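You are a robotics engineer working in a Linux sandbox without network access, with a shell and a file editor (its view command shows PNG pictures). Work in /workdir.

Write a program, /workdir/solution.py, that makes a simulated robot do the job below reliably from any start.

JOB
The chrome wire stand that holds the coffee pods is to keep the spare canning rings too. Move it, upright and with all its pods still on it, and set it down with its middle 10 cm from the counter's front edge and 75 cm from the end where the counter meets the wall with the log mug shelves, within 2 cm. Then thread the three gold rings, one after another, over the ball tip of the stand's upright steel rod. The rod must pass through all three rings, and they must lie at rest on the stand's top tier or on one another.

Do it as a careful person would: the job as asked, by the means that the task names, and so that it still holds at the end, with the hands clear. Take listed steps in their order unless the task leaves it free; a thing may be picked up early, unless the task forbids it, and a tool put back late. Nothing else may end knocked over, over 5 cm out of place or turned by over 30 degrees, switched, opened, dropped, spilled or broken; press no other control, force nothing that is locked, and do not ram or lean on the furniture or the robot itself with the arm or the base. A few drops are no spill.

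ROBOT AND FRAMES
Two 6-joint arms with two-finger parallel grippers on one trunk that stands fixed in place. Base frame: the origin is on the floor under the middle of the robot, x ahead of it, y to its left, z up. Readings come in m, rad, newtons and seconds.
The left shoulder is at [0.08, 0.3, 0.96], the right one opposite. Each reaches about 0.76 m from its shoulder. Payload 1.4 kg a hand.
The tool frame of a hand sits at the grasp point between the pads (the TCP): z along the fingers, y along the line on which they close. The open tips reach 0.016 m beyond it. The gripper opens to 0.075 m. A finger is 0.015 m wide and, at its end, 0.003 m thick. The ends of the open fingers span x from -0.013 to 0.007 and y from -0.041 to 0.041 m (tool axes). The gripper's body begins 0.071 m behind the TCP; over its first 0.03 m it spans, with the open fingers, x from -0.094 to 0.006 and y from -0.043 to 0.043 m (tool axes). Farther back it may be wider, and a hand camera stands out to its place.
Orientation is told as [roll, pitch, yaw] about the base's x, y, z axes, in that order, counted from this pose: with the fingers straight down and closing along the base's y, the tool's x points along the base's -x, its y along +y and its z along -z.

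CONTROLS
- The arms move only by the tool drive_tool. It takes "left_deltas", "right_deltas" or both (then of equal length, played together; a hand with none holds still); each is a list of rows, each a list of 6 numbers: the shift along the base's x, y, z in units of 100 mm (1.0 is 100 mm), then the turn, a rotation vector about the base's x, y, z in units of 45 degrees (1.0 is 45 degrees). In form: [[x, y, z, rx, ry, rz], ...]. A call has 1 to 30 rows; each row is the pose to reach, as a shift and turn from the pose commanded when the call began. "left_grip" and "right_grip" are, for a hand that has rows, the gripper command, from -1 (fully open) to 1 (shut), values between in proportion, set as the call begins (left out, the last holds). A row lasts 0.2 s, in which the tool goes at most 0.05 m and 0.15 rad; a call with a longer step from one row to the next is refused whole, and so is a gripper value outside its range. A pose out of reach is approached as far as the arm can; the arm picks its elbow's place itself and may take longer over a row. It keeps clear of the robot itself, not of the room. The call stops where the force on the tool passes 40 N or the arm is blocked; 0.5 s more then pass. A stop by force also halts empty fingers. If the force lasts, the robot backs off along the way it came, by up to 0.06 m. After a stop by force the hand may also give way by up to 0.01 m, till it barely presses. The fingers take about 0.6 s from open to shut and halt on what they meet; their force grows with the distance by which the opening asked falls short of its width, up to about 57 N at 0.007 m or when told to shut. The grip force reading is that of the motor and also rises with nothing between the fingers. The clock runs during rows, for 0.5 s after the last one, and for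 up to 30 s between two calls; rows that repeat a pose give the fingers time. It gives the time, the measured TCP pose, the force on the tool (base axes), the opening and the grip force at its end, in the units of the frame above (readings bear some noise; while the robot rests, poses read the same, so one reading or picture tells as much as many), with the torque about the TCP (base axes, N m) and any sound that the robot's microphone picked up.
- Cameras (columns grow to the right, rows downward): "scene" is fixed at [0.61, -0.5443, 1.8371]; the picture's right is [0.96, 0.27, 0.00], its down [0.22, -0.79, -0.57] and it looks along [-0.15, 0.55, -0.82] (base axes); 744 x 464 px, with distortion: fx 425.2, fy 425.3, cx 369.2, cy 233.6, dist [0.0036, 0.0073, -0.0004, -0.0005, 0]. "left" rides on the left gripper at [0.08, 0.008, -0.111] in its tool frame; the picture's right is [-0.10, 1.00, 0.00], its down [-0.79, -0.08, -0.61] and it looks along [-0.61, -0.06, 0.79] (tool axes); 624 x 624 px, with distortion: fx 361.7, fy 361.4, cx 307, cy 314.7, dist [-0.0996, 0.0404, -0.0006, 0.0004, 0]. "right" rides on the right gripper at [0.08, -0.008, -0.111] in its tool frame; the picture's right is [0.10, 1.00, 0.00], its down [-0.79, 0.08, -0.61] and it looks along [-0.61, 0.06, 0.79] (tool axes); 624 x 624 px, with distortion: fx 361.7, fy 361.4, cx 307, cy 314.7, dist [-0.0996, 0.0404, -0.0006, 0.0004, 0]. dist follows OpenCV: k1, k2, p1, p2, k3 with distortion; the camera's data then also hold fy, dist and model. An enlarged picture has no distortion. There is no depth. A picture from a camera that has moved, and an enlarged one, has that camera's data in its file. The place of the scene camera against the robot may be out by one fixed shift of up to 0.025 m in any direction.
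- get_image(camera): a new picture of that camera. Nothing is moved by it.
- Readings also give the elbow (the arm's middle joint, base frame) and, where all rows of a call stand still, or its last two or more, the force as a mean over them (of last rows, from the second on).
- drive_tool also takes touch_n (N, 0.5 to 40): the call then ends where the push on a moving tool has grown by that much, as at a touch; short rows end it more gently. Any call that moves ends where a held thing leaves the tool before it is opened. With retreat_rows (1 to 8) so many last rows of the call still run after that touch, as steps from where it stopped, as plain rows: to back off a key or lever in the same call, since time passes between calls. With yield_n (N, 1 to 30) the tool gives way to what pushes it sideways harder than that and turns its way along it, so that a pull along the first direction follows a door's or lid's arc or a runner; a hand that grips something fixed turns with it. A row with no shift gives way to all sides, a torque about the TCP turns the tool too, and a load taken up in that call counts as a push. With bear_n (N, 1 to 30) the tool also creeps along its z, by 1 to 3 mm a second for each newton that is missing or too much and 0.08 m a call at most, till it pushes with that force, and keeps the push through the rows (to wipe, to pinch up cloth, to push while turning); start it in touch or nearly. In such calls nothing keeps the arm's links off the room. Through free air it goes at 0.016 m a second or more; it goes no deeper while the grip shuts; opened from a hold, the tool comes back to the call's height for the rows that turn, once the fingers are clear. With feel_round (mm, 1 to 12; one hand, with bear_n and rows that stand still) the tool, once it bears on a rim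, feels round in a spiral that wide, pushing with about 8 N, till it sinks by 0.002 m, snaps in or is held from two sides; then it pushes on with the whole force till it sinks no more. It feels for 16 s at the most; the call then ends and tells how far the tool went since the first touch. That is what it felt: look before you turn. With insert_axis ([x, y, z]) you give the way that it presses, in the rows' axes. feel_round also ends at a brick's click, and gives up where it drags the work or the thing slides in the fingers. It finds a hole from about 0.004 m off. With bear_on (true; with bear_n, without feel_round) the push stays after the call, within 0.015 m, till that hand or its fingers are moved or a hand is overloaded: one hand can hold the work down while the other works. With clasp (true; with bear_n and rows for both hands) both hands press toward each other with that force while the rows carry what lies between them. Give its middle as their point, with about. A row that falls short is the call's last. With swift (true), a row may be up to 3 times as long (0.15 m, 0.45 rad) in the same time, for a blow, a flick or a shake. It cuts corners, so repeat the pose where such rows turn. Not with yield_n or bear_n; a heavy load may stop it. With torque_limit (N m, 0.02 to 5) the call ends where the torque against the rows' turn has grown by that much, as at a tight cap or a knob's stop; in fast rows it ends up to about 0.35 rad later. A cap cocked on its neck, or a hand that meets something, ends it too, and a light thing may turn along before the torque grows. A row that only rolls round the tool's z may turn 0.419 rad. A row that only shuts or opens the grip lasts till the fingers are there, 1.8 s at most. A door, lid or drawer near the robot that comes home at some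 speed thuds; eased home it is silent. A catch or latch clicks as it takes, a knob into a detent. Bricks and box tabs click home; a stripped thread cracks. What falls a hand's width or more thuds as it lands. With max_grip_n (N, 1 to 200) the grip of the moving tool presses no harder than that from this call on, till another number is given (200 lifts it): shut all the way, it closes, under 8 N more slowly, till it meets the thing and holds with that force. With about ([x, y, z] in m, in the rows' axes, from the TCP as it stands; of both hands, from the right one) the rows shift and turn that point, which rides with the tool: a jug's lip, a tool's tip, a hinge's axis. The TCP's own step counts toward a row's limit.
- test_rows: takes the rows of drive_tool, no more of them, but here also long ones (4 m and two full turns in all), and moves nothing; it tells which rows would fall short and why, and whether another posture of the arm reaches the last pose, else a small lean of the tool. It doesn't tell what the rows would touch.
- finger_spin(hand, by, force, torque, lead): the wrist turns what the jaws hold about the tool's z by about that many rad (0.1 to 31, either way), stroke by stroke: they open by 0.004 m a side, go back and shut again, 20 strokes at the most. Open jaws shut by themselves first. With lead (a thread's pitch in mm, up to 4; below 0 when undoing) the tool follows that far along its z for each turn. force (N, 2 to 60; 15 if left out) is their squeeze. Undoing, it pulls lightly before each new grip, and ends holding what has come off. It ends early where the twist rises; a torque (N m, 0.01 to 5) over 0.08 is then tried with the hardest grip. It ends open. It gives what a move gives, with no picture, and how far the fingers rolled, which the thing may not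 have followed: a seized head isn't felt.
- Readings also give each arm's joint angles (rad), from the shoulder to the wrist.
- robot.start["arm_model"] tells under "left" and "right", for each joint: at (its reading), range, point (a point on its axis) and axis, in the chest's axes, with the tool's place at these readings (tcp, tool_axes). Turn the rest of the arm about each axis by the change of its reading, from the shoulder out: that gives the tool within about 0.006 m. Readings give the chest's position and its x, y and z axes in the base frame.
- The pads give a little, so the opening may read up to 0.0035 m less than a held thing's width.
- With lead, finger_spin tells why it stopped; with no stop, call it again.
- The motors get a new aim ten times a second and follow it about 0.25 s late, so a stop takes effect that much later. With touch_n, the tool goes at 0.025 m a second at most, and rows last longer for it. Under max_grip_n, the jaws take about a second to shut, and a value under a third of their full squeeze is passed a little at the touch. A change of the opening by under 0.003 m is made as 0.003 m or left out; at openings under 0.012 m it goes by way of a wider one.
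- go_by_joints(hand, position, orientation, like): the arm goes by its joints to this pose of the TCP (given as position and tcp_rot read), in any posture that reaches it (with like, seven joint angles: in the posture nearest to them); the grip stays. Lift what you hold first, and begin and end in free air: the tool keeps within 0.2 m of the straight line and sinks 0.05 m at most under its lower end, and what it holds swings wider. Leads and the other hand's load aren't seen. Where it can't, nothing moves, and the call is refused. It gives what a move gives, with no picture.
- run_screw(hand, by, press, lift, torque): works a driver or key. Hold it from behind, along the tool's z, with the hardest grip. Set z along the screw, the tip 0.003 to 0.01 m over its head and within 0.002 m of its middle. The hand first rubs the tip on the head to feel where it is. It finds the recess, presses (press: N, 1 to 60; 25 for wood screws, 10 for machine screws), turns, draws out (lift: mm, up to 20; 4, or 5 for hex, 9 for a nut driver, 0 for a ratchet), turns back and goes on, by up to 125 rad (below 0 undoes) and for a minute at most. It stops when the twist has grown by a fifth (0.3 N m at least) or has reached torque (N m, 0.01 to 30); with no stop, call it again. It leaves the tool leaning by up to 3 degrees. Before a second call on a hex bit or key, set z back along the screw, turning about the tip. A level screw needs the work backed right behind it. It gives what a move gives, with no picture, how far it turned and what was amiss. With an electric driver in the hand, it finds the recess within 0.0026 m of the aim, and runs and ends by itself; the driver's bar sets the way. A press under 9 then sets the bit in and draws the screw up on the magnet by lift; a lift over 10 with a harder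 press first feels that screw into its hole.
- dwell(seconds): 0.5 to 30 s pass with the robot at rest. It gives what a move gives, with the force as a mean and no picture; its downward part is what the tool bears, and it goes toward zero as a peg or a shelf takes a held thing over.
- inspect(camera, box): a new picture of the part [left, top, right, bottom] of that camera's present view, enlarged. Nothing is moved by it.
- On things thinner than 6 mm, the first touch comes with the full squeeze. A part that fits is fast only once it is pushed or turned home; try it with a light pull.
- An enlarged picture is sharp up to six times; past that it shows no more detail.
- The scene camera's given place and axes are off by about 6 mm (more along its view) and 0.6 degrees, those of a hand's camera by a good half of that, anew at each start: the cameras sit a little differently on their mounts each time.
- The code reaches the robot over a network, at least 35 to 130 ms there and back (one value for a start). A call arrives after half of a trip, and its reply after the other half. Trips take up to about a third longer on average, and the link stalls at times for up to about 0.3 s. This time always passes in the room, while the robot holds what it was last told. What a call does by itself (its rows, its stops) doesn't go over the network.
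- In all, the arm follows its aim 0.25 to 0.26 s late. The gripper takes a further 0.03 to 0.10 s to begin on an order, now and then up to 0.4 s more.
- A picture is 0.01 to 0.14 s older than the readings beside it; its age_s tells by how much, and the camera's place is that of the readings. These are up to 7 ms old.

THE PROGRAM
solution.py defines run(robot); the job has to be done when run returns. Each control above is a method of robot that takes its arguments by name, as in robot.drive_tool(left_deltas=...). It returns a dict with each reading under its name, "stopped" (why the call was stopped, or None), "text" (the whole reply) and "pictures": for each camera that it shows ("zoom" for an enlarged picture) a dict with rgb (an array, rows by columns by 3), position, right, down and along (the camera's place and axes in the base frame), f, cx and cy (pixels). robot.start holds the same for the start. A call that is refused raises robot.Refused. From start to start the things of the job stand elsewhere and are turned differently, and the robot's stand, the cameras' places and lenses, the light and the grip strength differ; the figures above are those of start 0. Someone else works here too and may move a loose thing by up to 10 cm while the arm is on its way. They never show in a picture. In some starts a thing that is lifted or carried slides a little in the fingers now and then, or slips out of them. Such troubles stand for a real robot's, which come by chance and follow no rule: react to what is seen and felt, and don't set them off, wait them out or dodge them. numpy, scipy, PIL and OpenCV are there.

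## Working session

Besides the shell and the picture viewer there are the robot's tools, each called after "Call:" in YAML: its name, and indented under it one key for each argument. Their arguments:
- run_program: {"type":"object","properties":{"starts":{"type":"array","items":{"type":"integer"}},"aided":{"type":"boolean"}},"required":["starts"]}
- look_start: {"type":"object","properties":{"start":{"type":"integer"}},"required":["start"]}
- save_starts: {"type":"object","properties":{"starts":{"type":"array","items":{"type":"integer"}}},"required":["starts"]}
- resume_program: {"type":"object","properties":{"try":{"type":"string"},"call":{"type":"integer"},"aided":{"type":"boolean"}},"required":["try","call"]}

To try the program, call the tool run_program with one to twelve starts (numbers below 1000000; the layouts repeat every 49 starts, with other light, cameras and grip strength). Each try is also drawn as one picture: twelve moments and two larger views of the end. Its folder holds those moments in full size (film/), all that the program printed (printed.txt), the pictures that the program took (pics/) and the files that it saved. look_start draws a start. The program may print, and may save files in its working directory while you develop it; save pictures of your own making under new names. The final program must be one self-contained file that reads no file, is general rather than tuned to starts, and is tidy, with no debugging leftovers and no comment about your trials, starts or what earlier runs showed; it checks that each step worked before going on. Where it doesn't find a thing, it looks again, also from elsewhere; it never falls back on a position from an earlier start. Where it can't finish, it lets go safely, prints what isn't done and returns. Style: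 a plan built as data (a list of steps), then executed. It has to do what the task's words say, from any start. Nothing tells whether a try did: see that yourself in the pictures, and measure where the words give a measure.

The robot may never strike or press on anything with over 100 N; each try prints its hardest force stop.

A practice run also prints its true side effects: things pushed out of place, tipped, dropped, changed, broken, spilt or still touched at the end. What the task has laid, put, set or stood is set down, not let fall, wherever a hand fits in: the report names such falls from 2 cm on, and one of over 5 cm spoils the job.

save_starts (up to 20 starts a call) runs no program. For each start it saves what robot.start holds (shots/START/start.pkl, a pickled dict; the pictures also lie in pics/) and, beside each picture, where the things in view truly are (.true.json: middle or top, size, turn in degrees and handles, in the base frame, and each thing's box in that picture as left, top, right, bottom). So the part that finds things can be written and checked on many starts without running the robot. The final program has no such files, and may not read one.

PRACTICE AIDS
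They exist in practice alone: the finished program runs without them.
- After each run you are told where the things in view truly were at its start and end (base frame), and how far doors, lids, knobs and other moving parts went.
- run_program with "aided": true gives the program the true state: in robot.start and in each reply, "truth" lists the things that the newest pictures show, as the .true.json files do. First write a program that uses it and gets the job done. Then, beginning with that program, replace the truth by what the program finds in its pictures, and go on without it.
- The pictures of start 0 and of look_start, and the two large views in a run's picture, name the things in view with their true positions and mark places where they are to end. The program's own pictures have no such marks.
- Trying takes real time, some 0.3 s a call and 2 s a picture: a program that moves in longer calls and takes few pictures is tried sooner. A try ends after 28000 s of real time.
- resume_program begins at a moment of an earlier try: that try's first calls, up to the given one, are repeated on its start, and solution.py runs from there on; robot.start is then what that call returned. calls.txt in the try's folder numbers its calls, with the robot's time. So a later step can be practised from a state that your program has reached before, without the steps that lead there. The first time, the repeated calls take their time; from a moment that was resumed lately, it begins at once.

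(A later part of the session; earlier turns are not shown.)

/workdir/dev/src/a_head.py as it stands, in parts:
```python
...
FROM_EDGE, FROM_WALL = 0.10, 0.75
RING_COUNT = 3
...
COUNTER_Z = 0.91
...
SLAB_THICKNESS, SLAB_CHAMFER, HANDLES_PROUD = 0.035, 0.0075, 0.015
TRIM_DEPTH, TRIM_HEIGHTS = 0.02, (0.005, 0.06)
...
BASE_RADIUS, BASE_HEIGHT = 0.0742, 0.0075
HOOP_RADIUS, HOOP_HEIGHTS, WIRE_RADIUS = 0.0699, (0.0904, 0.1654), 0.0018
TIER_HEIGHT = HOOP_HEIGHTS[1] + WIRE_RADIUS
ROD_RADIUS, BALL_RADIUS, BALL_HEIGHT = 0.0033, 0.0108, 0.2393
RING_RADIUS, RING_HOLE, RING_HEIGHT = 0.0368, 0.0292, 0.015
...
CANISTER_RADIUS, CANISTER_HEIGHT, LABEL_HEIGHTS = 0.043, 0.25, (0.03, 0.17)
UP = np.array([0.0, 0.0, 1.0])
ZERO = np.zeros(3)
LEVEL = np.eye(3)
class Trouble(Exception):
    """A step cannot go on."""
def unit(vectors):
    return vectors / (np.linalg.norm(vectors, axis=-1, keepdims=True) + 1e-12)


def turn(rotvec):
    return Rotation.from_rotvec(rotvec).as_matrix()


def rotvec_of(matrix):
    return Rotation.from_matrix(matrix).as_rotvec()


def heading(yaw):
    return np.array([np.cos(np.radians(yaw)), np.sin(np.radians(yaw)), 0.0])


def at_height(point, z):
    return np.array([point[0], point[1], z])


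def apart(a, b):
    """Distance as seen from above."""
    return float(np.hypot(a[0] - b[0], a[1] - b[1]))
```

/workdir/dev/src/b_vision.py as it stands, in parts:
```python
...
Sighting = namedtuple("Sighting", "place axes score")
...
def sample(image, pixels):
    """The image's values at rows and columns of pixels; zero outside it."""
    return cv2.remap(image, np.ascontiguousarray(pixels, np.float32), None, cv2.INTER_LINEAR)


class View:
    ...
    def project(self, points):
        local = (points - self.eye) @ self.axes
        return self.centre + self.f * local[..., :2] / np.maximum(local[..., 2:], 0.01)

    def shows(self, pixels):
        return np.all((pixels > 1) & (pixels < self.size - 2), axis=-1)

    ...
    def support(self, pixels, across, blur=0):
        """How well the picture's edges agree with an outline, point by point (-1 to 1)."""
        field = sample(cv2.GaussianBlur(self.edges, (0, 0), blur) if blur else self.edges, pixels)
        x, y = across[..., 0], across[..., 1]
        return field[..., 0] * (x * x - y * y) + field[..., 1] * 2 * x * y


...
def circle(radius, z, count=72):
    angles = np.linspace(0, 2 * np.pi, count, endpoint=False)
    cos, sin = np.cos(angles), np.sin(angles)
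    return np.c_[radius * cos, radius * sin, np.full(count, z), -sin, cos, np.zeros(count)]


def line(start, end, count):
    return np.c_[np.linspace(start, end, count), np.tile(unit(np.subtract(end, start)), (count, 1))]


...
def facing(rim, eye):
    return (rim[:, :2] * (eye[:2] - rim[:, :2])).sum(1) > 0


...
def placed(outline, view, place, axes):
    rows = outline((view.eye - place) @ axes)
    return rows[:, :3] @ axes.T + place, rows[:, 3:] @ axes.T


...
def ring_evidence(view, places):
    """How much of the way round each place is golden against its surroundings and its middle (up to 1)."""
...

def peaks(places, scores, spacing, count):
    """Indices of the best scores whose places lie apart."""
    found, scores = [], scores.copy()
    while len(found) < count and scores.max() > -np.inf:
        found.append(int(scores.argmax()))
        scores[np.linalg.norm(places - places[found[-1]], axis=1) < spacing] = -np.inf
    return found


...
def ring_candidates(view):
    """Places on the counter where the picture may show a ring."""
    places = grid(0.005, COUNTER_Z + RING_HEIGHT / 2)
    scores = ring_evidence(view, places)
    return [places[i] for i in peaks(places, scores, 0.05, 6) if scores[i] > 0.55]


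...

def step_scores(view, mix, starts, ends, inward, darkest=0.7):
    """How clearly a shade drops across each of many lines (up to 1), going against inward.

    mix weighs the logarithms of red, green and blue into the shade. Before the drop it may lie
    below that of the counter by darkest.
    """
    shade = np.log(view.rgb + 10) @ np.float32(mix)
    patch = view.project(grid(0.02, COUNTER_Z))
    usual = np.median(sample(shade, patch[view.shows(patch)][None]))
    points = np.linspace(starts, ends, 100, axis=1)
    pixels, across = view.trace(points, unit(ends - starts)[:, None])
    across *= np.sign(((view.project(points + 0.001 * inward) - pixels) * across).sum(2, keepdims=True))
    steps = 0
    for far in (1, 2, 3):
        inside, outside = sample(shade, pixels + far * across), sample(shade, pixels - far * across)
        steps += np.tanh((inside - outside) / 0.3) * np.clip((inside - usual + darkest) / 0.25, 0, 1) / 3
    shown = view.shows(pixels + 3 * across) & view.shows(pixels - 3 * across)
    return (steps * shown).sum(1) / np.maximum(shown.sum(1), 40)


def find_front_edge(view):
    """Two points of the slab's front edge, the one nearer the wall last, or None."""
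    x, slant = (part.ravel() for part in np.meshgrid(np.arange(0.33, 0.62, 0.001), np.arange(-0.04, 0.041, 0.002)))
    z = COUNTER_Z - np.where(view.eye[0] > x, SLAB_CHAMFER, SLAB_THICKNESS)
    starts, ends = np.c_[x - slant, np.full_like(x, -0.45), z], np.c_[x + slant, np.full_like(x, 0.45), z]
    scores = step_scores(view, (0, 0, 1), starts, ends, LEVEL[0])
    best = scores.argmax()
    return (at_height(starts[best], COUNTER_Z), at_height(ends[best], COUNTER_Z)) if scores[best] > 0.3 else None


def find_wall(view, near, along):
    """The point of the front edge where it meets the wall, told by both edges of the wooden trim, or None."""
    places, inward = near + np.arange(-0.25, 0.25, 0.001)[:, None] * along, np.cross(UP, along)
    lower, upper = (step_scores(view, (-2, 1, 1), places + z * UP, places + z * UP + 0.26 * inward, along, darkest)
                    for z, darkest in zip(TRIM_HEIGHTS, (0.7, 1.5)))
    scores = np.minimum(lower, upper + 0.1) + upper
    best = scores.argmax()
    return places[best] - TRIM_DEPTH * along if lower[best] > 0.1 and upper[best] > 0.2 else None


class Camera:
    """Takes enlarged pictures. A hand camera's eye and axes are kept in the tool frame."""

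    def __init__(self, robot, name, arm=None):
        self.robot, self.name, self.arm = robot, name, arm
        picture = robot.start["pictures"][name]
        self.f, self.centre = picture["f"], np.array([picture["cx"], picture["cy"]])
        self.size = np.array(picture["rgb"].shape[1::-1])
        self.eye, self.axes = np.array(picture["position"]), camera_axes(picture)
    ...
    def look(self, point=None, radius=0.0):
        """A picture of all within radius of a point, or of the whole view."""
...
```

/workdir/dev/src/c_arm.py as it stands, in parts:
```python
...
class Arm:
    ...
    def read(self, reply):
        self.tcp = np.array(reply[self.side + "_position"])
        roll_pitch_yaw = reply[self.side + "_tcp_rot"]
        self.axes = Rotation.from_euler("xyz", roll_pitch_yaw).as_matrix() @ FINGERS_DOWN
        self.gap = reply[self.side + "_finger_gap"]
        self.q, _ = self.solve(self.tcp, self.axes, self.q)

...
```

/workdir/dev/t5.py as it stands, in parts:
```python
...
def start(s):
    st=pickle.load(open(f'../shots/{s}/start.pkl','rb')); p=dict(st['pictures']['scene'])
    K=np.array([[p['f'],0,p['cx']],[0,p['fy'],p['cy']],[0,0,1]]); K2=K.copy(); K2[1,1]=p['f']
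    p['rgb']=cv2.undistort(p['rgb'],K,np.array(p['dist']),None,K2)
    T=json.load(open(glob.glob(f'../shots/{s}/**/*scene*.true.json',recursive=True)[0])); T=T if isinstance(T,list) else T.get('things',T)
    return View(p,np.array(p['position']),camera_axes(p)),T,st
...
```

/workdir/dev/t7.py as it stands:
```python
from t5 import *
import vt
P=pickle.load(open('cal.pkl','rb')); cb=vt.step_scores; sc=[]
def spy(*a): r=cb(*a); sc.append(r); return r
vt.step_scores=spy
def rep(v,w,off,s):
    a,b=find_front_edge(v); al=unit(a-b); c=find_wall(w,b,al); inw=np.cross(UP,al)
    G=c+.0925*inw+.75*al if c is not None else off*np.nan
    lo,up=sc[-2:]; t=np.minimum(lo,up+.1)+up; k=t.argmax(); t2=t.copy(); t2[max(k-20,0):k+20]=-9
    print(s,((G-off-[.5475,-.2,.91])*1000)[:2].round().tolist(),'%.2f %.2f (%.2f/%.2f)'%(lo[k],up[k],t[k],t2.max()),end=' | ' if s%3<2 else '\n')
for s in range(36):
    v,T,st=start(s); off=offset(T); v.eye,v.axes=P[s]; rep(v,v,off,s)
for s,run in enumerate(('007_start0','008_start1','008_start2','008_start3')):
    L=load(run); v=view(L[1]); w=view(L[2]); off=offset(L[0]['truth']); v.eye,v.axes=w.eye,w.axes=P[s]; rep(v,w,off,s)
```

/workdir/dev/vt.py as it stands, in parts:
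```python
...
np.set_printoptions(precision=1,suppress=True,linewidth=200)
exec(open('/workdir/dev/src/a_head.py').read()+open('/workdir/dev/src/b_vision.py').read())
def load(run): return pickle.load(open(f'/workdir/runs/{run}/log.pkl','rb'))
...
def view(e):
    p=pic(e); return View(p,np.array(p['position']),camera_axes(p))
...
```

```bash
cd /workdir/dev/src; python3 - <<'E'
s=open('b_vision.py').read()
s=s.replace('''def step_scores(view, mix, starts, ends, inward, darkest=0.7):
    """How clearly a shade drops across each of many lines (up to 1), going against inward.

    mix weighs the logarithms of red, green and blue into the shade. Before the drop it may lie
    below that of the counter by darkest.
    """''','''def step_scores(view, mix, level, starts, ends, inward):
    """How clearly a shade drops past a level across each of many lines (up to 1), going against inward.

    mix weighs the logarithms of red, green and blue into the shade; the level counts from the counter's.
    """''')
s=s.replace("    usual = np.median(sample(shade, patch[view.shows(patch)][None]))\n","    shade -= np.median(sample(shade, patch[view.shows(patch)][None])) + level\n")
s=s.replace("* np.clip((inside - usual + darkest) / 0.25, 0, 1) / 3","* np.clip(1 + np.minimum(inside, -outside) / 0.2, 0, 1) / 3")
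s=s.replace("    shown = view.shows(pixels + 3 * across)","    steps *= np.clip(2 * view.support(pixels, across), 0, 1)\n    shown = view.shows(pixels + 3 * across)")
s=s.replace("step_scores(view, (0, 0, 1), starts","step_scores(view, (0, 0, 1), -0.3, starts")
s=s.replace('''step_scores(view, (-2, 1, 1), places + z * UP, places + z * UP + 0.26 * inward, along, darkest)
                    for z, darkest in zip(TRIM_HEIGHTS, (0.7, 1.5)))
    scores = np.minimum(lower, upper + 0.1) + upper
    best = scores.argmax()''','''step_scores(view, (-2, 1, 1), level, places + z * UP, places + z * UP + 0.26 * inward, along)
                    for z, level in zip(TRIM_HEIGHTS, (-0.42, -0.9)))
    best = ((lower + 0.1) * (upper + 0.1)).argmax()''').replace("lower[best] > 0.1 and upper[best] > 0.2","min(lower[best], upper[best]) > 0.05")
open('b_vision.py','w').write(s)
E
cd ..; sed -i 's/t=np.minimum(lo,up+.1)+up/t=(lo+.1)*(up+.1)/' t7.py; python3 t7.py
```

```text
0 [-4.0, 3.0] 0.50 0.68 (0.46/0.04) | 1 [-1.0, 0.0] 0.21 0.27 (0.11/0.10) | 2 [-0.0, -4.0] 0.34 0.26 (0.16/0.05)
3 [-1.0, 2.0] 0.50 0.69 (0.48/0.06) | 4 [-1.0, 1.0] 0.61 0.49 (0.41/0.06) | 5 [-1.0, 2.0] 0.37 0.48 (0.27/0.03)
6 [-1.0, 8.0] 0.46 0.56 (0.37/0.04) | 7 [1.0, 4.0] 0.36 0.67 (0.35/0.04) | 8 [-5.0, 1.0] 0.36 0.66 (0.35/0.03)
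9 [-2.0, 155.0] 0.15 0.17 (0.07/0.06) | 10 [-3.0, -3.0] 0.23 0.27 (0.12/0.04) | 11 [-1.0, -1.0] 0.65 0.59 (0.52/0.06)
12 [-2.0, 2.0] 0.30 0.59 (0.27/0.06) | 13 [-0.0, 1.0] 0.36 0.73 (0.38/0.05) | 14 [-0.0, 0.0] 0.27 0.38 (0.18/0.03)
15 [-1.0, -4.0] 0.24 0.58 (0.23/0.03) | 16 [1.0, 3.0] 0.43 0.68 (0.42/0.07) | 17 [-0.0, 2.0] 0.09 0.44 (0.11/0.08)
18 [-2.0, 3.0] 0.67 0.79 (0.69/0.04) | 19 [-2.0, 1.0] 0.61 0.84 (0.67/0.05) | 20 [-1.0, 2.0] 0.51 0.63 (0.44/0.07)
21 [1.0, 63.0] 0.10 0.27 (0.08/0.07) | 22 [4.0, 11.0] 0.16 0.37 (0.12/0.03) | 23 [-0.0, 6.0] 0.35 0.43 (0.24/0.03)
24 [1.0, 0.0] 0.68 0.92 (0.79/0.03) | 25 [-1.0, -2.0] 0.53 0.82 (0.58/0.09) | 26 [-1.0, 0.0] 0.55 0.71 (0.53/0.05)
27 [1.0, 5.0] 0.25 0.50 (0.21/0.04) | 28 [-1.0, 2.0] 0.42 0.62 (0.37/0.04) | 29 [0.0, 4.0] 0.20 0.46 (0.16/0.10)
30 [-0.0, 2.0] 0.16 0.51 (0.16/0.03) | 31 [-0.0, 2.0] 0.07 0.44 (0.09/0.06) | 32 [1.0, 0.0] 0.45 0.69 (0.44/0.06)
33 [1.0, -4.0] 0.18 0.48 (0.16/0.03) | 34 [0.0, 1.0] 0.51 0.58 (0.42/0.05) | 35 [1.0, 3.0] 0.38 0.51 (0.29/0.07)
0 [-3.0, 2.0] 0.59 0.63 (0.50/0.08) | 1 [-1.0, -1.0] 0.38 0.27 (0.18/0.10) | 2 [-0.0, -4.0] 0.63 0.62 (0.53/0.06)
3 [1.0, -1.0] 0.48 0.59 (0.40/0.04) | 
```

```bash
cd /workdir/dev/src; cat > c_arm.py <<'E'
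# ---------------------------------------------------------------------------- arms

FINGERS_DOWN = np.diag([-1.0, 1.0, -1.0])
FULL_GAP = 0.075
JOINT_LAG = np.array([4, 10, 9, 9, 6, 5]) * 1e-3       # rad by which friction holds a joint back
JOINT_STIFFNESS = np.array([80, 80, 80, 10, 10, 10])   # N m / rad
ELBOW, ELBOW_STRAIGHT = 2, 0.24

# Spheres (x, y, z, radius) in the tool frame that cover the hand, its camera and one finger.
HAND_SPHERES = np.array(
    [[x, y, -0.086, 0.028] for x in (-0.018, -0.07) for y in (-0.026, 0.026)]
    + [[-0.044, 0, -0.125, 0.034], [-0.044, 0, -0.166, 0.036], [-0.095, 0, -0.166, 0.044],
       [-0.044, 0, -0.205, 0.036], [0.08, 0, -0.113, 0.014], [0.035, 0, -0.117, 0.01]])
FINGER_SPHERES = np.array([[-0.003, 0.001, 0.006, 0.009], [-0.009, 0.004, -0.02, 0.014],
                           [-0.008, 0.011, -0.056, 0.018], [-0.044, 0.011, -0.052, 0.018],
                           [-0.08, 0.011, -0.06, 0.018]])
NO_SPHERES = np.zeros((0, 4))

# Where a point that rides with the hand is to be, how the hand is to lean there,
# and how much further it may tilt up in order to reach.
Spot = namedtuple("Spot", "point tilt yaw leeway", defaults=[50])


def hand_axes(tilt, yaw):
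    return Rotation.from_euler("xyz", [0, -tilt, yaw], degrees=True).as_matrix() @ FINGERS_DOWN


def moved(spot, shift):
    return spot._replace(point=spot.point + shift)


class Arm:
    """Kinematics of one arm, and moves that allow for its friction and sag.

    The readings come from the motors; skew and drop tell how the hand truly lies against them.
    """

    def __init__(self, robot, side):
        self.robot, self.side = robot, side
        model = robot.start["arm_model"][side]
        chest = np.array(robot.start["chest position"])
        joints = [i for i, (low, high) in enumerate(model["range"]) if high > low]
        self.model_q = np.array(model["at"])[joints]
        self.limits = np.array(model["range"])[joints].T
        self.limits[0, ELBOW] = ELBOW_STRAIGHT + 0.1
        self.pivots = np.array(model["point"])[joints] + chest
        self.hinges = unit(np.array(model["axis"])[joints])
        self.model_tcp = np.array(model["tcp"]) + chest
        self.model_axes = Rotation.from_matrix(np.transpose(model["tool_axes"])).as_matrix()
        self.base = self.pivots[0]
        self.home = Spot(at_height(self.base + [0.2, 0, 0], 0.93), 15, 0)
        self.ready = Spot(at_height(self.base + [0.24, 0, 0], 1.02), 25, 0)
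        self.q = self.model_q
        self.read(robot.start)
        self.aim = (self.tcp, self.axes)
        self.load, self.skew, self.drop = 0.0, LEVEL, 0.0
        self.camera = Camera(robot, side, self)

    def read(self, reply):
        self.tcp = np.array(reply[self.side + "_position"])
        roll_pitch_yaw = reply[self.side + "_tcp_rot"]
        self.axes = Rotation.from_euler("xyz", roll_pitch_yaw).as_matrix() @ FINGERS_DOWN
        self.gap = reply[self.side + "_finger_gap"]
        self.q, _ = self.solve(self.tcp, self.axes, self.q)

    @property
    def true_axes(self):
        return self.axes @ self.skew

    def spot(self, rider=ZERO):
        """Where the hand is now; rider is the point meant, in the tool frame."""
        axes = self.true_axes
        tilt, yaw = np.degrees(np.arctan2([-axes[2, 0], -axes[0, 1]], [-axes[2, 2], axes[1, 1]]))
        return Spot(self.tcp - self.drop * UP + axes @ rider, tilt, yaw)

    def into_hand(self, thing):
        """A sighting in the tool frame."""
        return thing._replace(place=(thing.place - self.spot().point) @ self.true_axes,
                              axes=self.true_axes.T @ thing.axes)

    def out_of_hand(self, thing):
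        return thing._replace(place=self.spot(thing.place).point, axes=self.true_axes @ thing.axes)

    def align(self, seen_up, true_up):
        """Put the skew right, given that a direction which seemed to be seen_up is true_up."""
        self.skew = self.axes.T @ turn(np.cross(seen_up, true_up)) @ self.true_axes

    def bearing(self, point):
        return float(np.degrees(np.arctan2(point[1] - self.base[1], point[0] - self.base[0])))

    def forward(self, q):
        """TCP, tool axes, joint places and Jacobian at the joint angles q."""
        rotation, shift, places, hinges = LEVEL, ZERO, [], []
        steps = turn(self.hinges * (q - self.model_q)[:, None])
        for pivot, hinge, step in zip(self.pivots, self.hinges, steps):
            places.append(rotation @ pivot + shift)
            hinges.append(rotation @ hinge)
            rotation = rotation @ step
            shift = places[-1] - rotation @ pivot
        tcp = rotation @ self.model_tcp + shift
        jacobian = np.hstack([np.cross(hinges, tcp - places), hinges]).T
        return tcp, rotation @ self.model_axes, np.array(places), jacobian

    def solve(self, tcp, axes, q):
        """Joint angles near q for a pose, and whether the arm reaches it with some room to spare."""
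        for _ in range(12):
            now, now_axes, _, jacobian = self.forward(q)
            miss = np.r_[tcp - now, rotvec_of(axes @ now_axes.T)]
            if np.abs(miss).max() < 1e-4:
                return q, bool(np.all(q > self.limits[0] + 0.05) and np.all(q < self.limits[1] - 0.05))
            step = np.linalg.solve(jacobian.T @ jacobian + 1e-7 * np.eye(6), jacobian.T @ miss)
            q = q + step / max(1.0, np.abs(step).max() / 0.5)
            q[ELBOW] = max(q[ELBOW], ELBOW_STRAIGHT + 0.03)
        return q, False

    def reach(self, spot, rider, q):
        """Joint angles for a spot, tilting the hand up as far as needed, or None."""
        for tilt in np.arange(spot.tilt, min(spot.tilt + spot.leeway, 105) + 0.1, 2.0):
            axes = hand_axes(tilt, spot.yaw)
            found, reached = self.solve(spot.point + self.drop * UP - axes @ rider, axes @ self.skew.T, q)
            if reached:
                return found
        return None

    def route(self, spots, rider=ZERO, stride=0.03):
        """Joint angles along straight lines from the first spot through the others, or None."""
        path, q = [], self.q
        for a, b in zip(spots, spots[1:]):
            swing = np.hypot(b.tilt - a.tilt, b.yaw - a.yaw)
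            count = int(max(np.linalg.norm(b.point - a.point) / stride, swing / (180 * stride))) + 1
            for share in np.arange(1, count + 1) / count:
                q = self.reach(Spot(*(u + share * (v - u) for u, v in zip(a, b))), rider, q)
                if q is None:
                    return None
                path.append(q)
        return path

    def spheres(self, path, gap, cargo):
        """For each pose of a path, spheres (x, y, z, radius) that cover the forearm, the hand and its cargo."""
        finger = FINGER_SPHERES + [0, gap / 2, 0, 0]
        hand = np.vstack([HAND_SPHERES, finger, finger * [1, -1, 1, 1], cargo])
        cover = []
        for q in path:
            tcp, axes, places, _ = self.forward(q)
            forearm = np.c_[np.linspace(places[2], places[3], 6), np.full(6, 0.045)]
            cover.append(np.vstack([forearm, np.c_[tcp + hand[:, :3] @ (axes @ self.skew).T, hand[:, 3]]]))
        return np.array(cover) - [0, 0, self.drop, 0]

    def give(self, q):
        """How far each joint gives way to each newton that hangs from the hand."""
        return self.forward(q)[3][2] / JOINT_STIFFNESS

    def weigh(self, target, rider):
        """The load that would explain by how much the hand hangs under or over a target."""
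        sag_per_newton = self.give(self.q) @ self.forward(self.q)[3][2]
        return self.load + 0.7 * (target.point - self.spot(rider).point)[2] / sag_per_newton

    def play(self, aims, **options):
        """Command a list of poses. False if the robot stopped on the way."""
        for first in range(0, len(aims), 30):
            part = aims[first:first + 30]
            rows = [np.r_[(tcp - self.aim[0]) / 0.1, rotvec_of(axes @ self.aim[1].T) / (np.pi / 4)]
                    for tcp, axes in part]
            reply = self.robot.drive_tool(**{self.side + "_deltas": np.array(rows).tolist()}, **options)
            self.read(reply)
            self.aim = part[-1]
            if reply["stopped"] or "out of reach" in reply["text"]:
                self.aim = (self.tcp, self.axes)
                return False
        return True

    def follow(self, path, load=None, extra=0.0):
        """Drive along a path of joint angles while the load changes over to the one given."""
        load = self.load if load is None else load
        aims, before, way = [self.aim], self.q, 0.0
        for q, weight in zip(path, np.linspace(self.load, load, len(path) + 1)[1:]):
            way = np.clip(way + (q - before) / 0.003, -1, 1)
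            tcp, axes = self.forward(q + JOINT_LAG * way + weight * self.give(q) + extra)[:2]
            last_tcp, last_axes = aims[-1]
            shift, swing = tcp - last_tcp, rotvec_of(axes @ last_axes.T)
            count = int(max(np.linalg.norm(shift) / 0.045, np.linalg.norm(swing) / 0.135)) + 1
            aims += [(last_tcp + share * shift, turn(share * swing) @ last_axes)
                     for share in np.arange(1, count + 1) / count]
            before = q
        self.load = load
        return self.play(aims[1:])

    def try_go(self, *spots, rider=ZERO, stride=0.03, within=None, load=None):
        """Move through the spots; with within, correct until that near the last one. False if stopped."""
        path = self.route([self.spot(rider), *spots], rider, stride)
        if path is None:
            raise Trouble(f"the {self.side} hand cannot reach {np.round(spots[-1].point, 2)}")
        if not self.follow(path, load):
            return False
        extra, last_miss = 0.0, 0.0
        for _ in range(2 if within else 0):
            if np.linalg.norm(self.spot(rider).point - spots[-1].point) < within:
                break
            miss = np.clip(path[-1] - self.q, -0.03, 0.03)
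            extra = np.where(miss * last_miss < 0, 0.0, extra + 0.4 * miss)
            last_miss = miss
            if not self.follow(path[-1:], extra=extra):
                return False
        return True

    def go(self, *spots, **options):
        if not self.try_go(*spots, **options):
            raise Trouble(f"the {self.side} arm was stopped on its way")

    def set_gap(self, gap):
        self.play([self.aim] * 3, **{self.side + "_grip": 1 - 2 * gap / FULL_GAP})


E
cat > d_room.py <<'E'
# ---------------------------------------------------------------------------- room

# Boxes of fixed furniture: from and to which depth behind the counter's front edge,
# distance from the wall and height over the counter.
FIXTURES = np.array([
    [[-0.2, -1, -1], [1, 0.02, 2]],           # wall and trim
    [[-1, -1, -1], [-0.05, 0.08, 2]],         # curtain
    [[0, -1, 0.36], [1, 0.14, 2]],            # mug shelves
    [[-0.02, 0.09, 0.33], [0.04, 0.15, 2]],   # their post
    [[0.31, 0.18, 0], [1, 0.42, 0.4]],        # coffee machine
])
MARGIN, LEAST_MARGIN = 0.025, 0.004


def outside(excess):
    """Signed distance from a box or can, given by how much a point exceeds each of its extents."""
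    return np.linalg.norm(np.maximum(excess, 0), axis=-1) + np.minimum(excess.max(-1), 0)


def ring_of_spheres(radius, z, size):
    return np.c_[circle(radius, z, 16)[:, :3], np.full(16, size)]


def as_cargo(spheres, held):
    """Spheres that cover a thing, in the tool frame of the hand that holds it."""
    return np.c_[held.place + spheres[:, :3] @ held.axes.T, spheres[:, 3]]


RING_SPHERES = ring_of_spheres(RING_RADIUS - 0.007, 0, 0.008)
STAND_SPHERES = np.vstack([ring_of_spheres(BASE_RADIUS - 0.004, z, 0.005) for z in (0.005, *HOOP_HEIGHTS)])


class Room:
    """What has been seen of the counter and the things on it."""

    def __init__(self):
        self.corner, self.axes, self.corner_score = None, LEVEL, 0.0
        self.stand, self.canister, self.rings = None, None, []
        self.stack = []   # the middles of the threaded rings, from the stand's foot

    def on_counter(self, depth, from_wall):
        return self.corner + self.axes @ [depth, from_wall, 0]

    def measures(self, points):
        """Depth behind the front edge, distance from the wall and height over the counter."""
        return (points - self.corner) @ self.axes

    @property
    def goal(self):
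        """Midway between the places that the slab's face and the drawer handles give as the front edge."""
        return self.on_counter(FROM_EDGE - HANDLES_PROUD / 2, FROM_WALL)

    def clearance(self, spheres, without=None):
        """For each pose, how far its spheres keep from everything but the thing named."""
        points = spheres[..., :3]
        local = self.measures(points)
        gaps = [outside(np.maximum(low - local, local - high)) for low, high in FIXTURES]
        cans = [(self.stand, BASE_RADIUS, TIER_HEIGHT), (self.stand, BALL_RADIUS, BALL_HEIGHT + BALL_RADIUS),
                (self.canister, CANISTER_RADIUS, CANISTER_HEIGHT),
                *((ring, RING_RADIUS, RING_HEIGHT / 2) for ring in self.rings)]
        for thing, radius, height in cans:
            if thing is not None and thing is not without:
                away = points - thing.place
                gaps.append(outside(np.stack([np.hypot(away[..., 0], away[..., 1]) - radius, away[..., 2] - height], -1)))
        return (np.min(gaps, axis=0) - spheres[..., 3]).min(-1)

    def risk(self, arm, spots, gap, without=None, held=None, cover=NO_SPHERES):
        """0 for a way with room to spare, more for a tight one, infinite if it is blocked or out of reach."""
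        path = arm.route(spots, held.place if held else ZERO)
        if path is None:
            return np.inf
        room = self.clearance(arm.spheres(path, gap, as_cargo(cover, held) if held else cover), without)
        if room.min() < min(LEAST_MARGIN, room[0] - 0.003):
            return np.inf
        tight = np.maximum(1 - room / MARGIN, 0) ** 2
        return float(tight.max() + tight.mean())


def safest(options, risk, good_enough=0.05):
    """The option of least risk, the earlier ones being preferred, and its risk; None if all are barred."""
    best, least = None, np.inf
    for number, option in enumerate(options):
        if least < good_enough + 0.01 * number:
            break
        value = risk(option) + 0.01 * number
        if value < least:
            best, least = option, value
    return best, least


E
cat > e_job.py <<'E'
# ---------------------------------------------------------------------------- grasps

STAND_GRIP_HEIGHT, STAND_LIFT, STAND_WEIGHT = 0.203, 0.030, 4.8
RING_GAP, RING_TILT, RING_LIFT = 0.04, 45, 0.032
OVER_BALL = BALL_HEIGHT + BALL_RADIUS + 0.034
STAND_MATCH, RING_MATCH, HELD_MATCH = 0.32, 0.42, 0.3
LOOKOUT_SWINGS = (-35, 0, 25)

StandGrasp = namedtuple("StandGrasp", "arm tilt yaw")
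RingGrasp = namedtuple("RingGrasp", "arm side yaw")   # side: +1 pinches the ring's left wall, -1 its right one


def at_rod(stand, grasp, back):
    """The level hand, this far short of the rod under the ball. From afar it looks down on the stand."""
    grip = stand.place + STAND_GRIP_HEIGHT * stand.axes[:, 2] - back * heading(grasp.yaw)
    return Spot(grip, 45, grasp.yaw) if back > 0.15 else Spot(grip, grasp.tilt, grasp.yaw, 2)


def at_wall_of(ring, grasp, above):
    """The hand this far above the pinch on a ring's wall, where the fingertips all but touch the counter."""
    shift = grasp.side * 0.0335 * heading(grasp.yaw + 90) - 0.008 * heading(grasp.yaw) + (0.0065 + above) * UP
    return Spot(ring.place + shift, RING_TILT, grasp.yaw, 4 + 100 * above)


def way_to_ring(ring, grasp):
    hover = at_wall_of(ring, grasp, 0.04)
    gate = Spot(hover.point + 0.05 * UP - 0.12 * heading(grasp.yaw), 35, grasp.yaw)
    return [grasp.arm.ready, gate, hover]


def in_hand_at(spot, thing):
    """How a thing would lie in a hand that takes it at a spot."""
    axes = hand_axes(spot.tilt, spot.yaw)
    return thing._replace(place=(thing.place - spot.point) @ axes, axes=axes.T @ thing.axes)


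def lean_of(thing):
    return float(np.degrees(np.arccos(min(thing.axes[2, 2], 1.0))))


def upright(place):
    return Sighting(place, LEVEL, 1.0)


def rested(thing, eye, z, middle):
    """A thing seen from afar, slid along the line of sight to the height z if it seems to stand flat there."""
    if lean_of(thing) > 4 or abs(thing.place[2] - z) > 0.012:
        return thing
    sight = thing.place + middle * UP - eye
    return thing._replace(place=thing.place + sight * (z - thing.place[2]) / sight[2], axes=LEVEL)


# ---------------------------------------------------------------------------- job

class Job:
    """The actions of the plan and their checks."""

    def __init__(self, robot):
        self.left, self.right = self.arms = Arm(robot, "left"), Arm(robot, "right")
        self.scene = Camera(robot, "scene")
        self.room = Room()
        self.levelled = self.lined_up = False
        self.held = {}   # arm: the thing in its hand, in the tool frame
        self.pods = 0

    # Finding things.

    def search(self, find):
        """Let find use the scene camera, then the hands' cameras from several places, until it succeeds."""
        if find(self.scene):
            return True
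        for arm in self.arms:
            lookouts = [Spot(at_height(arm.base + 0.25 * heading(swing), 1.12), 20, swing) for swing in LOOKOUT_SWINGS]
            arm.go(arm.ready)
            found = any(arm.try_go(spot) and (find(self.scene) or find(arm.camera)) for spot in lookouts)
            arm.go(arm.ready, arm.home)
            if found:
                return True
        return False

    def see_stand(self, camera):
        """The stand as a camera sees it: near its last place, or else anywhere along the counter."""
        areas = [(np.array([0.65, y, COUNTER_Z]), 0.2) for y in (0.45, 0.15, -0.15, -0.45)]
        lean = 0.06 if camera.arm else 0.02
        if self.room.stand:
            areas.insert(0, (self.room.stand.place, 0.05))
        for middle, spread in areas:
            view = camera.look(middle + 0.125 * UP, spread + 0.1)
            seen = locate(view, stand_outline, middle, np.array([spread, spread, 0.02]), lean)
            if seen.score < STAND_MATCH:
                seen = locate(view, stand_outline, middle, np.array([spread, spread, 0.02]), 0.2)
            if seen.score > 0.8 * STAND_MATCH and spread > 0.1:
                view = camera.look(seen.place + 0.125 * UP, 0.15)
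                seen = locate(view, stand_outline, seen.place, np.full(3, 0.015), 0.03, seen.axes)
            if seen.score > STAND_MATCH:
                return seen, view
        return None, None

    def see_rings(self, camera, whole):
        found = []
        for place in ring_candidates(whole):
            view = camera.look(place, 0.07)
            seen = locate(view, ring_outline, place, np.array([0.025, 0.025, 0.025]), 0.06 if camera.arm else 0.02)
            golden = ring_evidence(view, seen.place[None])[0]
            if seen.score > RING_MATCH and golden > 0.6 and all(apart(seen.place, o.place) > 0.04 for o in found):
                found.append(seen)
            if len(found) == RING_COUNT - len(self.room.stack):
                break
        return found

    def find_stand(self):
        def find(camera):
            seen, view = self.see_stand(camera)
            if seen:
                self.room.stand = rested(seen, view.eye, COUNTER_Z, 0.125)
                self.pods = count_pods(view, seen)
            return seen is not None

        if not self.search(find):
            raise Trouble("the stand is nowhere to be seen")
        return self.room.stand

    def survey(self):
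        """Look anew where the stand, the canister and the loose rings are."""
        room = self.room
        room.rings = []

        def find(camera):
            whole = camera.look()
            if camera is self.scene:
                seen = locate(whole, canister_outline, np.array([0.7, 0.05, COUNTER_Z]), np.array([0.2, 0.25, 0.005]))
                room.canister = seen if seen.score > 0.45 else room.canister
            for seen in self.see_rings(camera, whole):
                ring = rested(seen, whole.eye, COUNTER_Z + RING_HEIGHT / 2, 0)
                if all(apart(ring.place, other.place) > 0.05 for other in room.rings):
                    room.rings.append(ring)
            return len(room.rings) + len(room.stack) >= RING_COUNT

        self.find_stand()
        self.search(find)

    def level_scene_camera(self):
        """Tell the counter's plane by the seeming sizes of the things on it."""
        stand, _ = self.see_stand(self.scene)
        things = [(ring, COUNTER_Z + RING_HEIGHT / 2) for ring in self.see_rings(self.scene, self.scene.look())]
        things += [(stand, COUNTER_Z)] * (2 if stand else 0)
        if not things:
            raise Trouble("the scene camera shows neither the stand nor a ring")
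        self.scene.level(*zip(*things))
        self.room.stand, self.levelled = stand, True

    def see_corner(self, camera):
        """Measure where the front edge meets the wall, and keep the clearest measurement."""
        edge = find_front_edge(self.scene.look()) or find_front_edge(camera.look())
        if edge is None:
            return False
        along = unit(edge[0] - edge[1])
        near = edge[1] - 0.1 * along
        corner, score = find_wall(camera.look(near + 0.13 * np.cross(UP, along), 0.2), near, along)
        if score > self.room.corner_score:
            self.room.corner, self.room.corner_score = corner, score
            self.room.axes = np.c_[np.cross(UP, along), along, UP]
        return self.room.corner is not None

    def find_corner(self):
        self.search(self.see_corner)

    def sight(self, arm, outline, thing, size, spread, least, lean=0.06):
        """A thing at rest as a hand sees it. Its known height and lean tell how the hand truly lies."""
        middle = thing.place + (0.125 * UP if outline is stand_outline else ZERO)
        view = arm.camera.look(middle, size + spread)
        seen = locate(view, outline, thing.place, np.array([spread, spread, min(spread, 0.02)]), lean, thing.axes)
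        if seen.score < least or outline is ring_outline and ring_evidence(view, seen.place[None])[0] < 0.55:
            raise Trouble(f"the {arm.side} hand does not see the thing where it was")
        if np.linalg.norm(np.cross(seen.axes[:, 2], thing.axes[:, 2])) > 0.14 or abs(seen.place - thing.place)[2] > 0.035:
            raise Trouble(f"the thing before the {arm.side} hand does not lie as it did")
        seen_in_hand = arm.into_hand(seen)
        arm.align(seen.axes[:, 2], thing.axes[:, 2])
        arm.drop += (arm.out_of_hand(seen_in_hand).place - thing.place)[2]
        return thing._replace(place=arm.out_of_hand(seen_in_hand).place, score=seen.score)

    def line_up(self):
        """Shift the scene camera so that it agrees with a hand's camera on where the stand is."""
        stand = self.find_stand()
        arm = min(self.arms, key=lambda arm: apart(arm.base, stand.place))
        arm.go(arm.ready, at_rod(stand, StandGrasp(arm, 45, arm.bearing(stand.place) + 15), 0.22))
        by_hand = self.sight(arm, stand_outline, stand, 0.13, 0.08, STAND_MATCH)
        by_scene, view = self.see_stand(self.scene)
        shift = (by_hand.place - (rested(by_scene, view.eye, COUNTER_Z, 0.125) if by_scene else stand).place) * [1, 1, 0]
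        if np.linalg.norm(shift) > 0.06:
            raise Trouble("the cameras disagree on where the stand is")
        self.scene.eye = self.scene.eye + shift
        self.room.corner = self.room.corner + shift
        self.room.stand, self.lined_up = by_hand, True
        self.withdraw(arm)

    # Getting out of the way.

    def draw_back(self):
        for arm in self.arms:
            now = arm.spot()
            arm.go(now._replace(point=np.array([min(now.point[0], 0.35), now.point[1], 0.97])), arm.home)

    def hands_clear(self):
        return all(np.linalg.norm(arm.spot().point - arm.home.point) < 0.04 for arm in self.arms)

    def withdraw(self, arm):
        """Take an empty hand home, backwards or over whatever is in the way."""
        now = arm.spot()
        if np.linalg.norm(now.point - arm.home.point) < 0.04:
            return
        back = -np.clip(apart(now.point, arm.base) - 0.3, 0, 0.14) * heading(now.yaw)
        ways = [[moved(now, rise * UP), moved(now, rise * UP + back), arm.ready, arm.home] for rise in (0, 0.03, 0.1, 0.2)
                if now.point[2] + rise > COUNTER_Z + 0.04]
        way = safest(ways, lambda way: self.room.risk(arm, [now, *way], arm.gap))[0] if self.room.corner is not None else None
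        arm.go(*(way or ways[0]), load=0)

    def let_go(self):
        """Set down whatever a hand still holds, and take both hands home."""
        for arm in self.arms:
            outline, held = self.held.pop(arm, (None, None))
            if held is None or arm.gap < 0.002:
                arm.load = 0.0
            elif outline is stand_outline:
                self.lower_stand(arm, held, at_height(arm.spot(held.place).point, COUNTER_Z))
                arm.set_gap(FULL_GAP)
            else:
                self.put_ring_aside(arm, held)
            self.withdraw(arm)

    # Moving the stand.

    def way_with_stand(self, grasp, held, start, target):
        """The safest way for the stand's foot, just over the counter, and its risk."""
        room, arm = self.room, grasp.arm
        (depth, here), (_, there) = room.measures(start)[:2], room.measures(target)[:2]
        lead = np.clip(there - here, -0.2, 0.2) / 2

        def way(lane, first):
            places = [room.on_counter(lane, here + first), room.on_counter(lane, there - lead), target]
            return [Spot(at_height(place, COUNTER_Z + STAND_LIFT), grasp.tilt, arm.bearing(place) + 5, 3) for place in places]

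        lifted = Spot(at_height(start, COUNTER_Z + STAND_LIFT), grasp.tilt, grasp.yaw, 3)
        ways = [way(lane, first) for lane in (0.085, 0.06, 0.13) for first in (lead, lead / 3)]
        return safest(ways, lambda way: room.risk(arm, [lifted, *way], 0.008, room.stand, held, STAND_SPHERES), 0.6)

    def plan_stand(self):
        """A grasp and where it takes the stand: to the goal, or within the other arm's reach of it."""
        room, stand = self.room, self.room.stand
        arms = sorted(self.arms, key=lambda arm: apart(arm.base, stand.place))
        grasps = [StandGrasp(arm, tilt, arm.bearing(stand.place) + swing)
                  for arm in arms for tilt in (85, 91) for swing in (10, 20, 0, 30, -10)]
        halfway = [room.on_counter(depth, FROM_WALL - short) for short in (0.1, 0.15, 0.2, 0.25) for depth in (0.09, 0.15)]
        for target in [room.goal, *(place for place in halfway if self.is_free(place, BASE_RADIUS))]:
            def risk(grasp):
                way = [grasp.arm.ready, *(at_rod(stand, grasp, back) for back in (0.2, 0.12, 0))]
                value = room.risk(grasp.arm, way, FULL_GAP, stand)
                if value < np.inf:
                    value += self.way_with_stand(grasp, in_hand_at(way[-1], stand), stand.place, target)[1]
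                return value

            grasp, _ = safest(grasps, risk, 0.7)
            if grasp:
                return grasp, target
        raise Trouble("there is no clear way for the stand")

    def take_stand(self, grasp):
        """Close in on the rod, looking at each stage, and shut the fingers on it."""
        arm, room = grasp.arm, self.room
        arm.set_gap(FULL_GAP)
        arm.go(arm.ready, at_rod(room.stand, grasp, 0.2))
        for back in (0.12, 0.06, 0, 0, 0):
            before = room.stand
            room.stand = self.sight(arm, stand_outline, before, 0.13, 0.03, STAND_MATCH)
            if apart(room.stand.place, before.place) > 0.03:
                raise Trouble("the stand has been moved")
            spot = at_rod(room.stand, grasp, back)
            if np.linalg.norm(spot.point - arm.spot().point) < 0.004:
                break
            arm.go(spot, stride=0.03 if back else 0.015, within=0.01 if back else 0.003)
        held = arm.into_hand(room.stand)
        arm.set_gap(0)
        if not 0.004 < arm.gap < 0.012:
            arm.set_gap(FULL_GAP)
            raise Trouble("the fingers did not close on the rod")
        held = held._replace(place=held.place - [0, (held.place + STAND_GRIP_HEIGHT * held.axes[:, 2])[1], 0])
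        self.held[arm] = (stand_outline, held)
        return held

    def see_held_stand(self, arm):
        """Check that the stand still hangs in the hand, and tell how. The hand's skew takes up its lean."""
        held = self.held[arm][1]
        if arm.gap < 0.004:
            raise Trouble("the stand has slipped out of the fingers")
        guess = arm.out_of_hand(held)
        for camera in (self.scene, arm.camera):
            view = camera.look(guess.place + 0.125 * UP, 0.17)
            for lean in (0.04, 0.2):
                seen = locate(view, stand_outline, guess.place, np.full(3, 0.02 + 0.1 * lean), lean, guess.axes)
                if seen.score > STAND_MATCH:
                    arm.align(guess.axes[:, 2], seen.axes[:, 2])
                    self.held[arm] = (stand_outline, arm.into_hand(seen))
                    return self.held[arm][1]
        raise Trouble("the stand is not to be seen in the hand")

    def lower_stand(self, arm, held, place):
        """Bring the stand's foot to the counter, then let the counter take its weight."""
        now = arm.spot(held.place)
        arm.try_go(now._replace(point=place + 0.003 * UP), rider=held.place, stride=0.006)
        arm.try_go(now._replace(point=place - 0.005 * UP), rider=held.place, stride=0.0015, load=0)
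        arm.load = 0.0

    def carry_stand(self, grasp, spots):
        """Lift the stand and carry it through the spots, minding its height and lean at each."""
        arm = grasp.arm
        foot = self.held[arm][1].place
        now = arm.spot(foot)
        lifted = now._replace(point=at_height(now.point, COUNTER_Z + STAND_LIFT + 0.005))
        arm.go(lifted, rider=foot, stride=0.008, load=STAND_WEIGHT)
        for _ in range(2):
            if arm.gap > 0.004 and abs(arm.spot(foot).point - lifted.point)[2] > 0.006:
                arm.go(lifted, rider=foot, load=arm.weigh(lifted, foot))
        for spot in spots:
            foot = self.see_held_stand(arm).place
            now = arm.spot(foot)
            level = Spot(at_height(now.point, spot.point[2]), spot.tilt, now.yaw)
            arm.go(level, spot._replace(leeway=10), rider=foot, stride=0.015)

    def place_stand(self, grasp, target):
        """Set the held stand down on the target, lifting it again if it lands askew."""
        arm = grasp.arm
        over = Spot(target + 0.02 * UP, grasp.tilt, arm.spot().yaw)
        for tries_left in (2, 1, 0):
            for _ in range(3):
                held = self.see_held_stand(arm)
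                if np.linalg.norm((arm.out_of_hand(held).place - over.point) * [1, 1, 0.5]) < 0.004:
                    break
                arm.go(over, rider=held.place, stride=0.008, within=0.003)
            load = arm.load
            self.lower_stand(arm, held, target)
            landed = arm.out_of_hand(self.see_held_stand(arm))
            if not tries_left or apart(landed.place, target) < 0.007 and landed.place[2] < COUNTER_Z + 0.008:
                break
            arm.go(over, rider=self.held[arm][1].place, stride=0.006, load=load)
        arm.set_gap(FULL_GAP)
        del self.held[arm]
        self.room.stand = upright(at_height(landed.place, COUNTER_Z))

    def is_free(self, place, radius, without=None):
        others = [(ring, RING_RADIUS) for ring in self.room.rings] + [(self.room.canister, CANISTER_RADIUS)]
        return all(apart(place, thing.place) > radius + size + 0.008
                   for thing, size in others if thing is not None and thing is not without)

    def move_stand(self):
        room = self.room
        self.survey()
        in_the_way = [ring for ring in room.rings if apart(ring.place, room.goal) < BASE_RADIUS + RING_RADIUS + 0.006]
        if in_the_way:
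            return self.shift_ring(in_the_way[0])
        grasp, target = self.plan_stand()
        arm = grasp.arm
        held = self.take_stand(grasp)
        way, _ = self.way_with_stand(grasp, held, room.stand.place, target)
        if way is None:
            raise Trouble("there is no clear way for the stand")
        skew = arm.skew
        try:
            self.carry_stand(grasp, way)
            self.place_stand(grasp, target)
        finally:
            arm.skew = skew
        self.withdraw(arm)
        self.see_corner(self.scene)

    def stand_in_place(self):
        stand = self.find_stand()
        return apart(stand.place, self.room.goal) < (0.016 if self.room.stack else 0.009) and lean_of(stand) < 3

    # Taking and shifting rings.

    def ring_grasps(self, arm, ring):
        """Grasps in order of liking: square on, and by the wall that faces away from the stand."""
        away = 1 if arm.bearing(ring.place) > arm.bearing(self.room.stand.place) else -1
        return [RingGrasp(arm, side, arm.bearing(ring.place) + 3 * side + swing)
                for swing in (0, -12, 12, -24, 24, -36, 36, -48, 48) for side in (away, -away)]

    def pick_risk(self, ring, grasp):
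        return self.room.risk(grasp.arm, [*way_to_ring(ring, grasp), at_wall_of(ring, grasp, 0)], RING_GAP, ring)

    def way_to_rod(self, ring, grasp, held):
        """The safest way for a lifted ring to above the ball, low for as long as can be, and its risk."""
        arm, stand = grasp.arm, self.room.stand.place
        bearing = arm.bearing(stand)
        lifted = Spot(ring.place + RING_LIFT * UP, RING_TILT, grasp.yaw)
        above = Spot(stand + OVER_BALL * UP, RING_TILT, bearing + 4 * grasp.side)
        flank = 1 if arm.bearing(ring.place) > bearing else -1
        beside = [stand + far * heading(bearing + flank * swing) for far in (0.16, 0.2) for swing in (75, 90)]
        rises = [Spot(at_height(place, lifted.point[2]), RING_TILT, arm.bearing(place) + 3 * grasp.side) for place in beside]
        ways = [[rise, rise._replace(point=at_height(rise.point, above.point[2])), above] for rise in [*rises, lifted]]
        return safest(ways, lambda way: self.room.risk(arm, [lifted, *way], 0.005, ring, held, RING_SPHERES), 0.4)

    def plan_threading(self, ring):
        """The right hand's safest grasp for threading a ring, and its risk."""
        def risk(grasp):
            value = self.pick_risk(ring, grasp)
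            if value < np.inf:
                value += self.way_to_rod(ring, grasp, in_hand_at(at_wall_of(ring, grasp, 0), ring))[1]
            return value

        return safest(self.ring_grasps(self.right, ring), risk, 0.45)

    def way_with_ring(self, ring, grasp, held, place):
        """The safest way for a lifted ring down to a place on the counter, and its risk."""
        room, arm = self.room, grasp.arm
        lifted = Spot(ring.place + RING_LIFT * UP, RING_TILT, grasp.yaw)
        front = room.on_counter(0.07, room.measures(ring.place + place)[1] / 2 + room.measures(ZERO)[1] / 2)
        ways = []
        for swing in (0, -15, 15):
            down = Spot(place, RING_TILT, arm.bearing(place) + 3 * grasp.side + swing, 4)
            over = moved(down, RING_LIFT * UP)._replace(leeway=10)
            ways += [[over, down], [over._replace(point=at_height(front, over.point[2])), over, down]]
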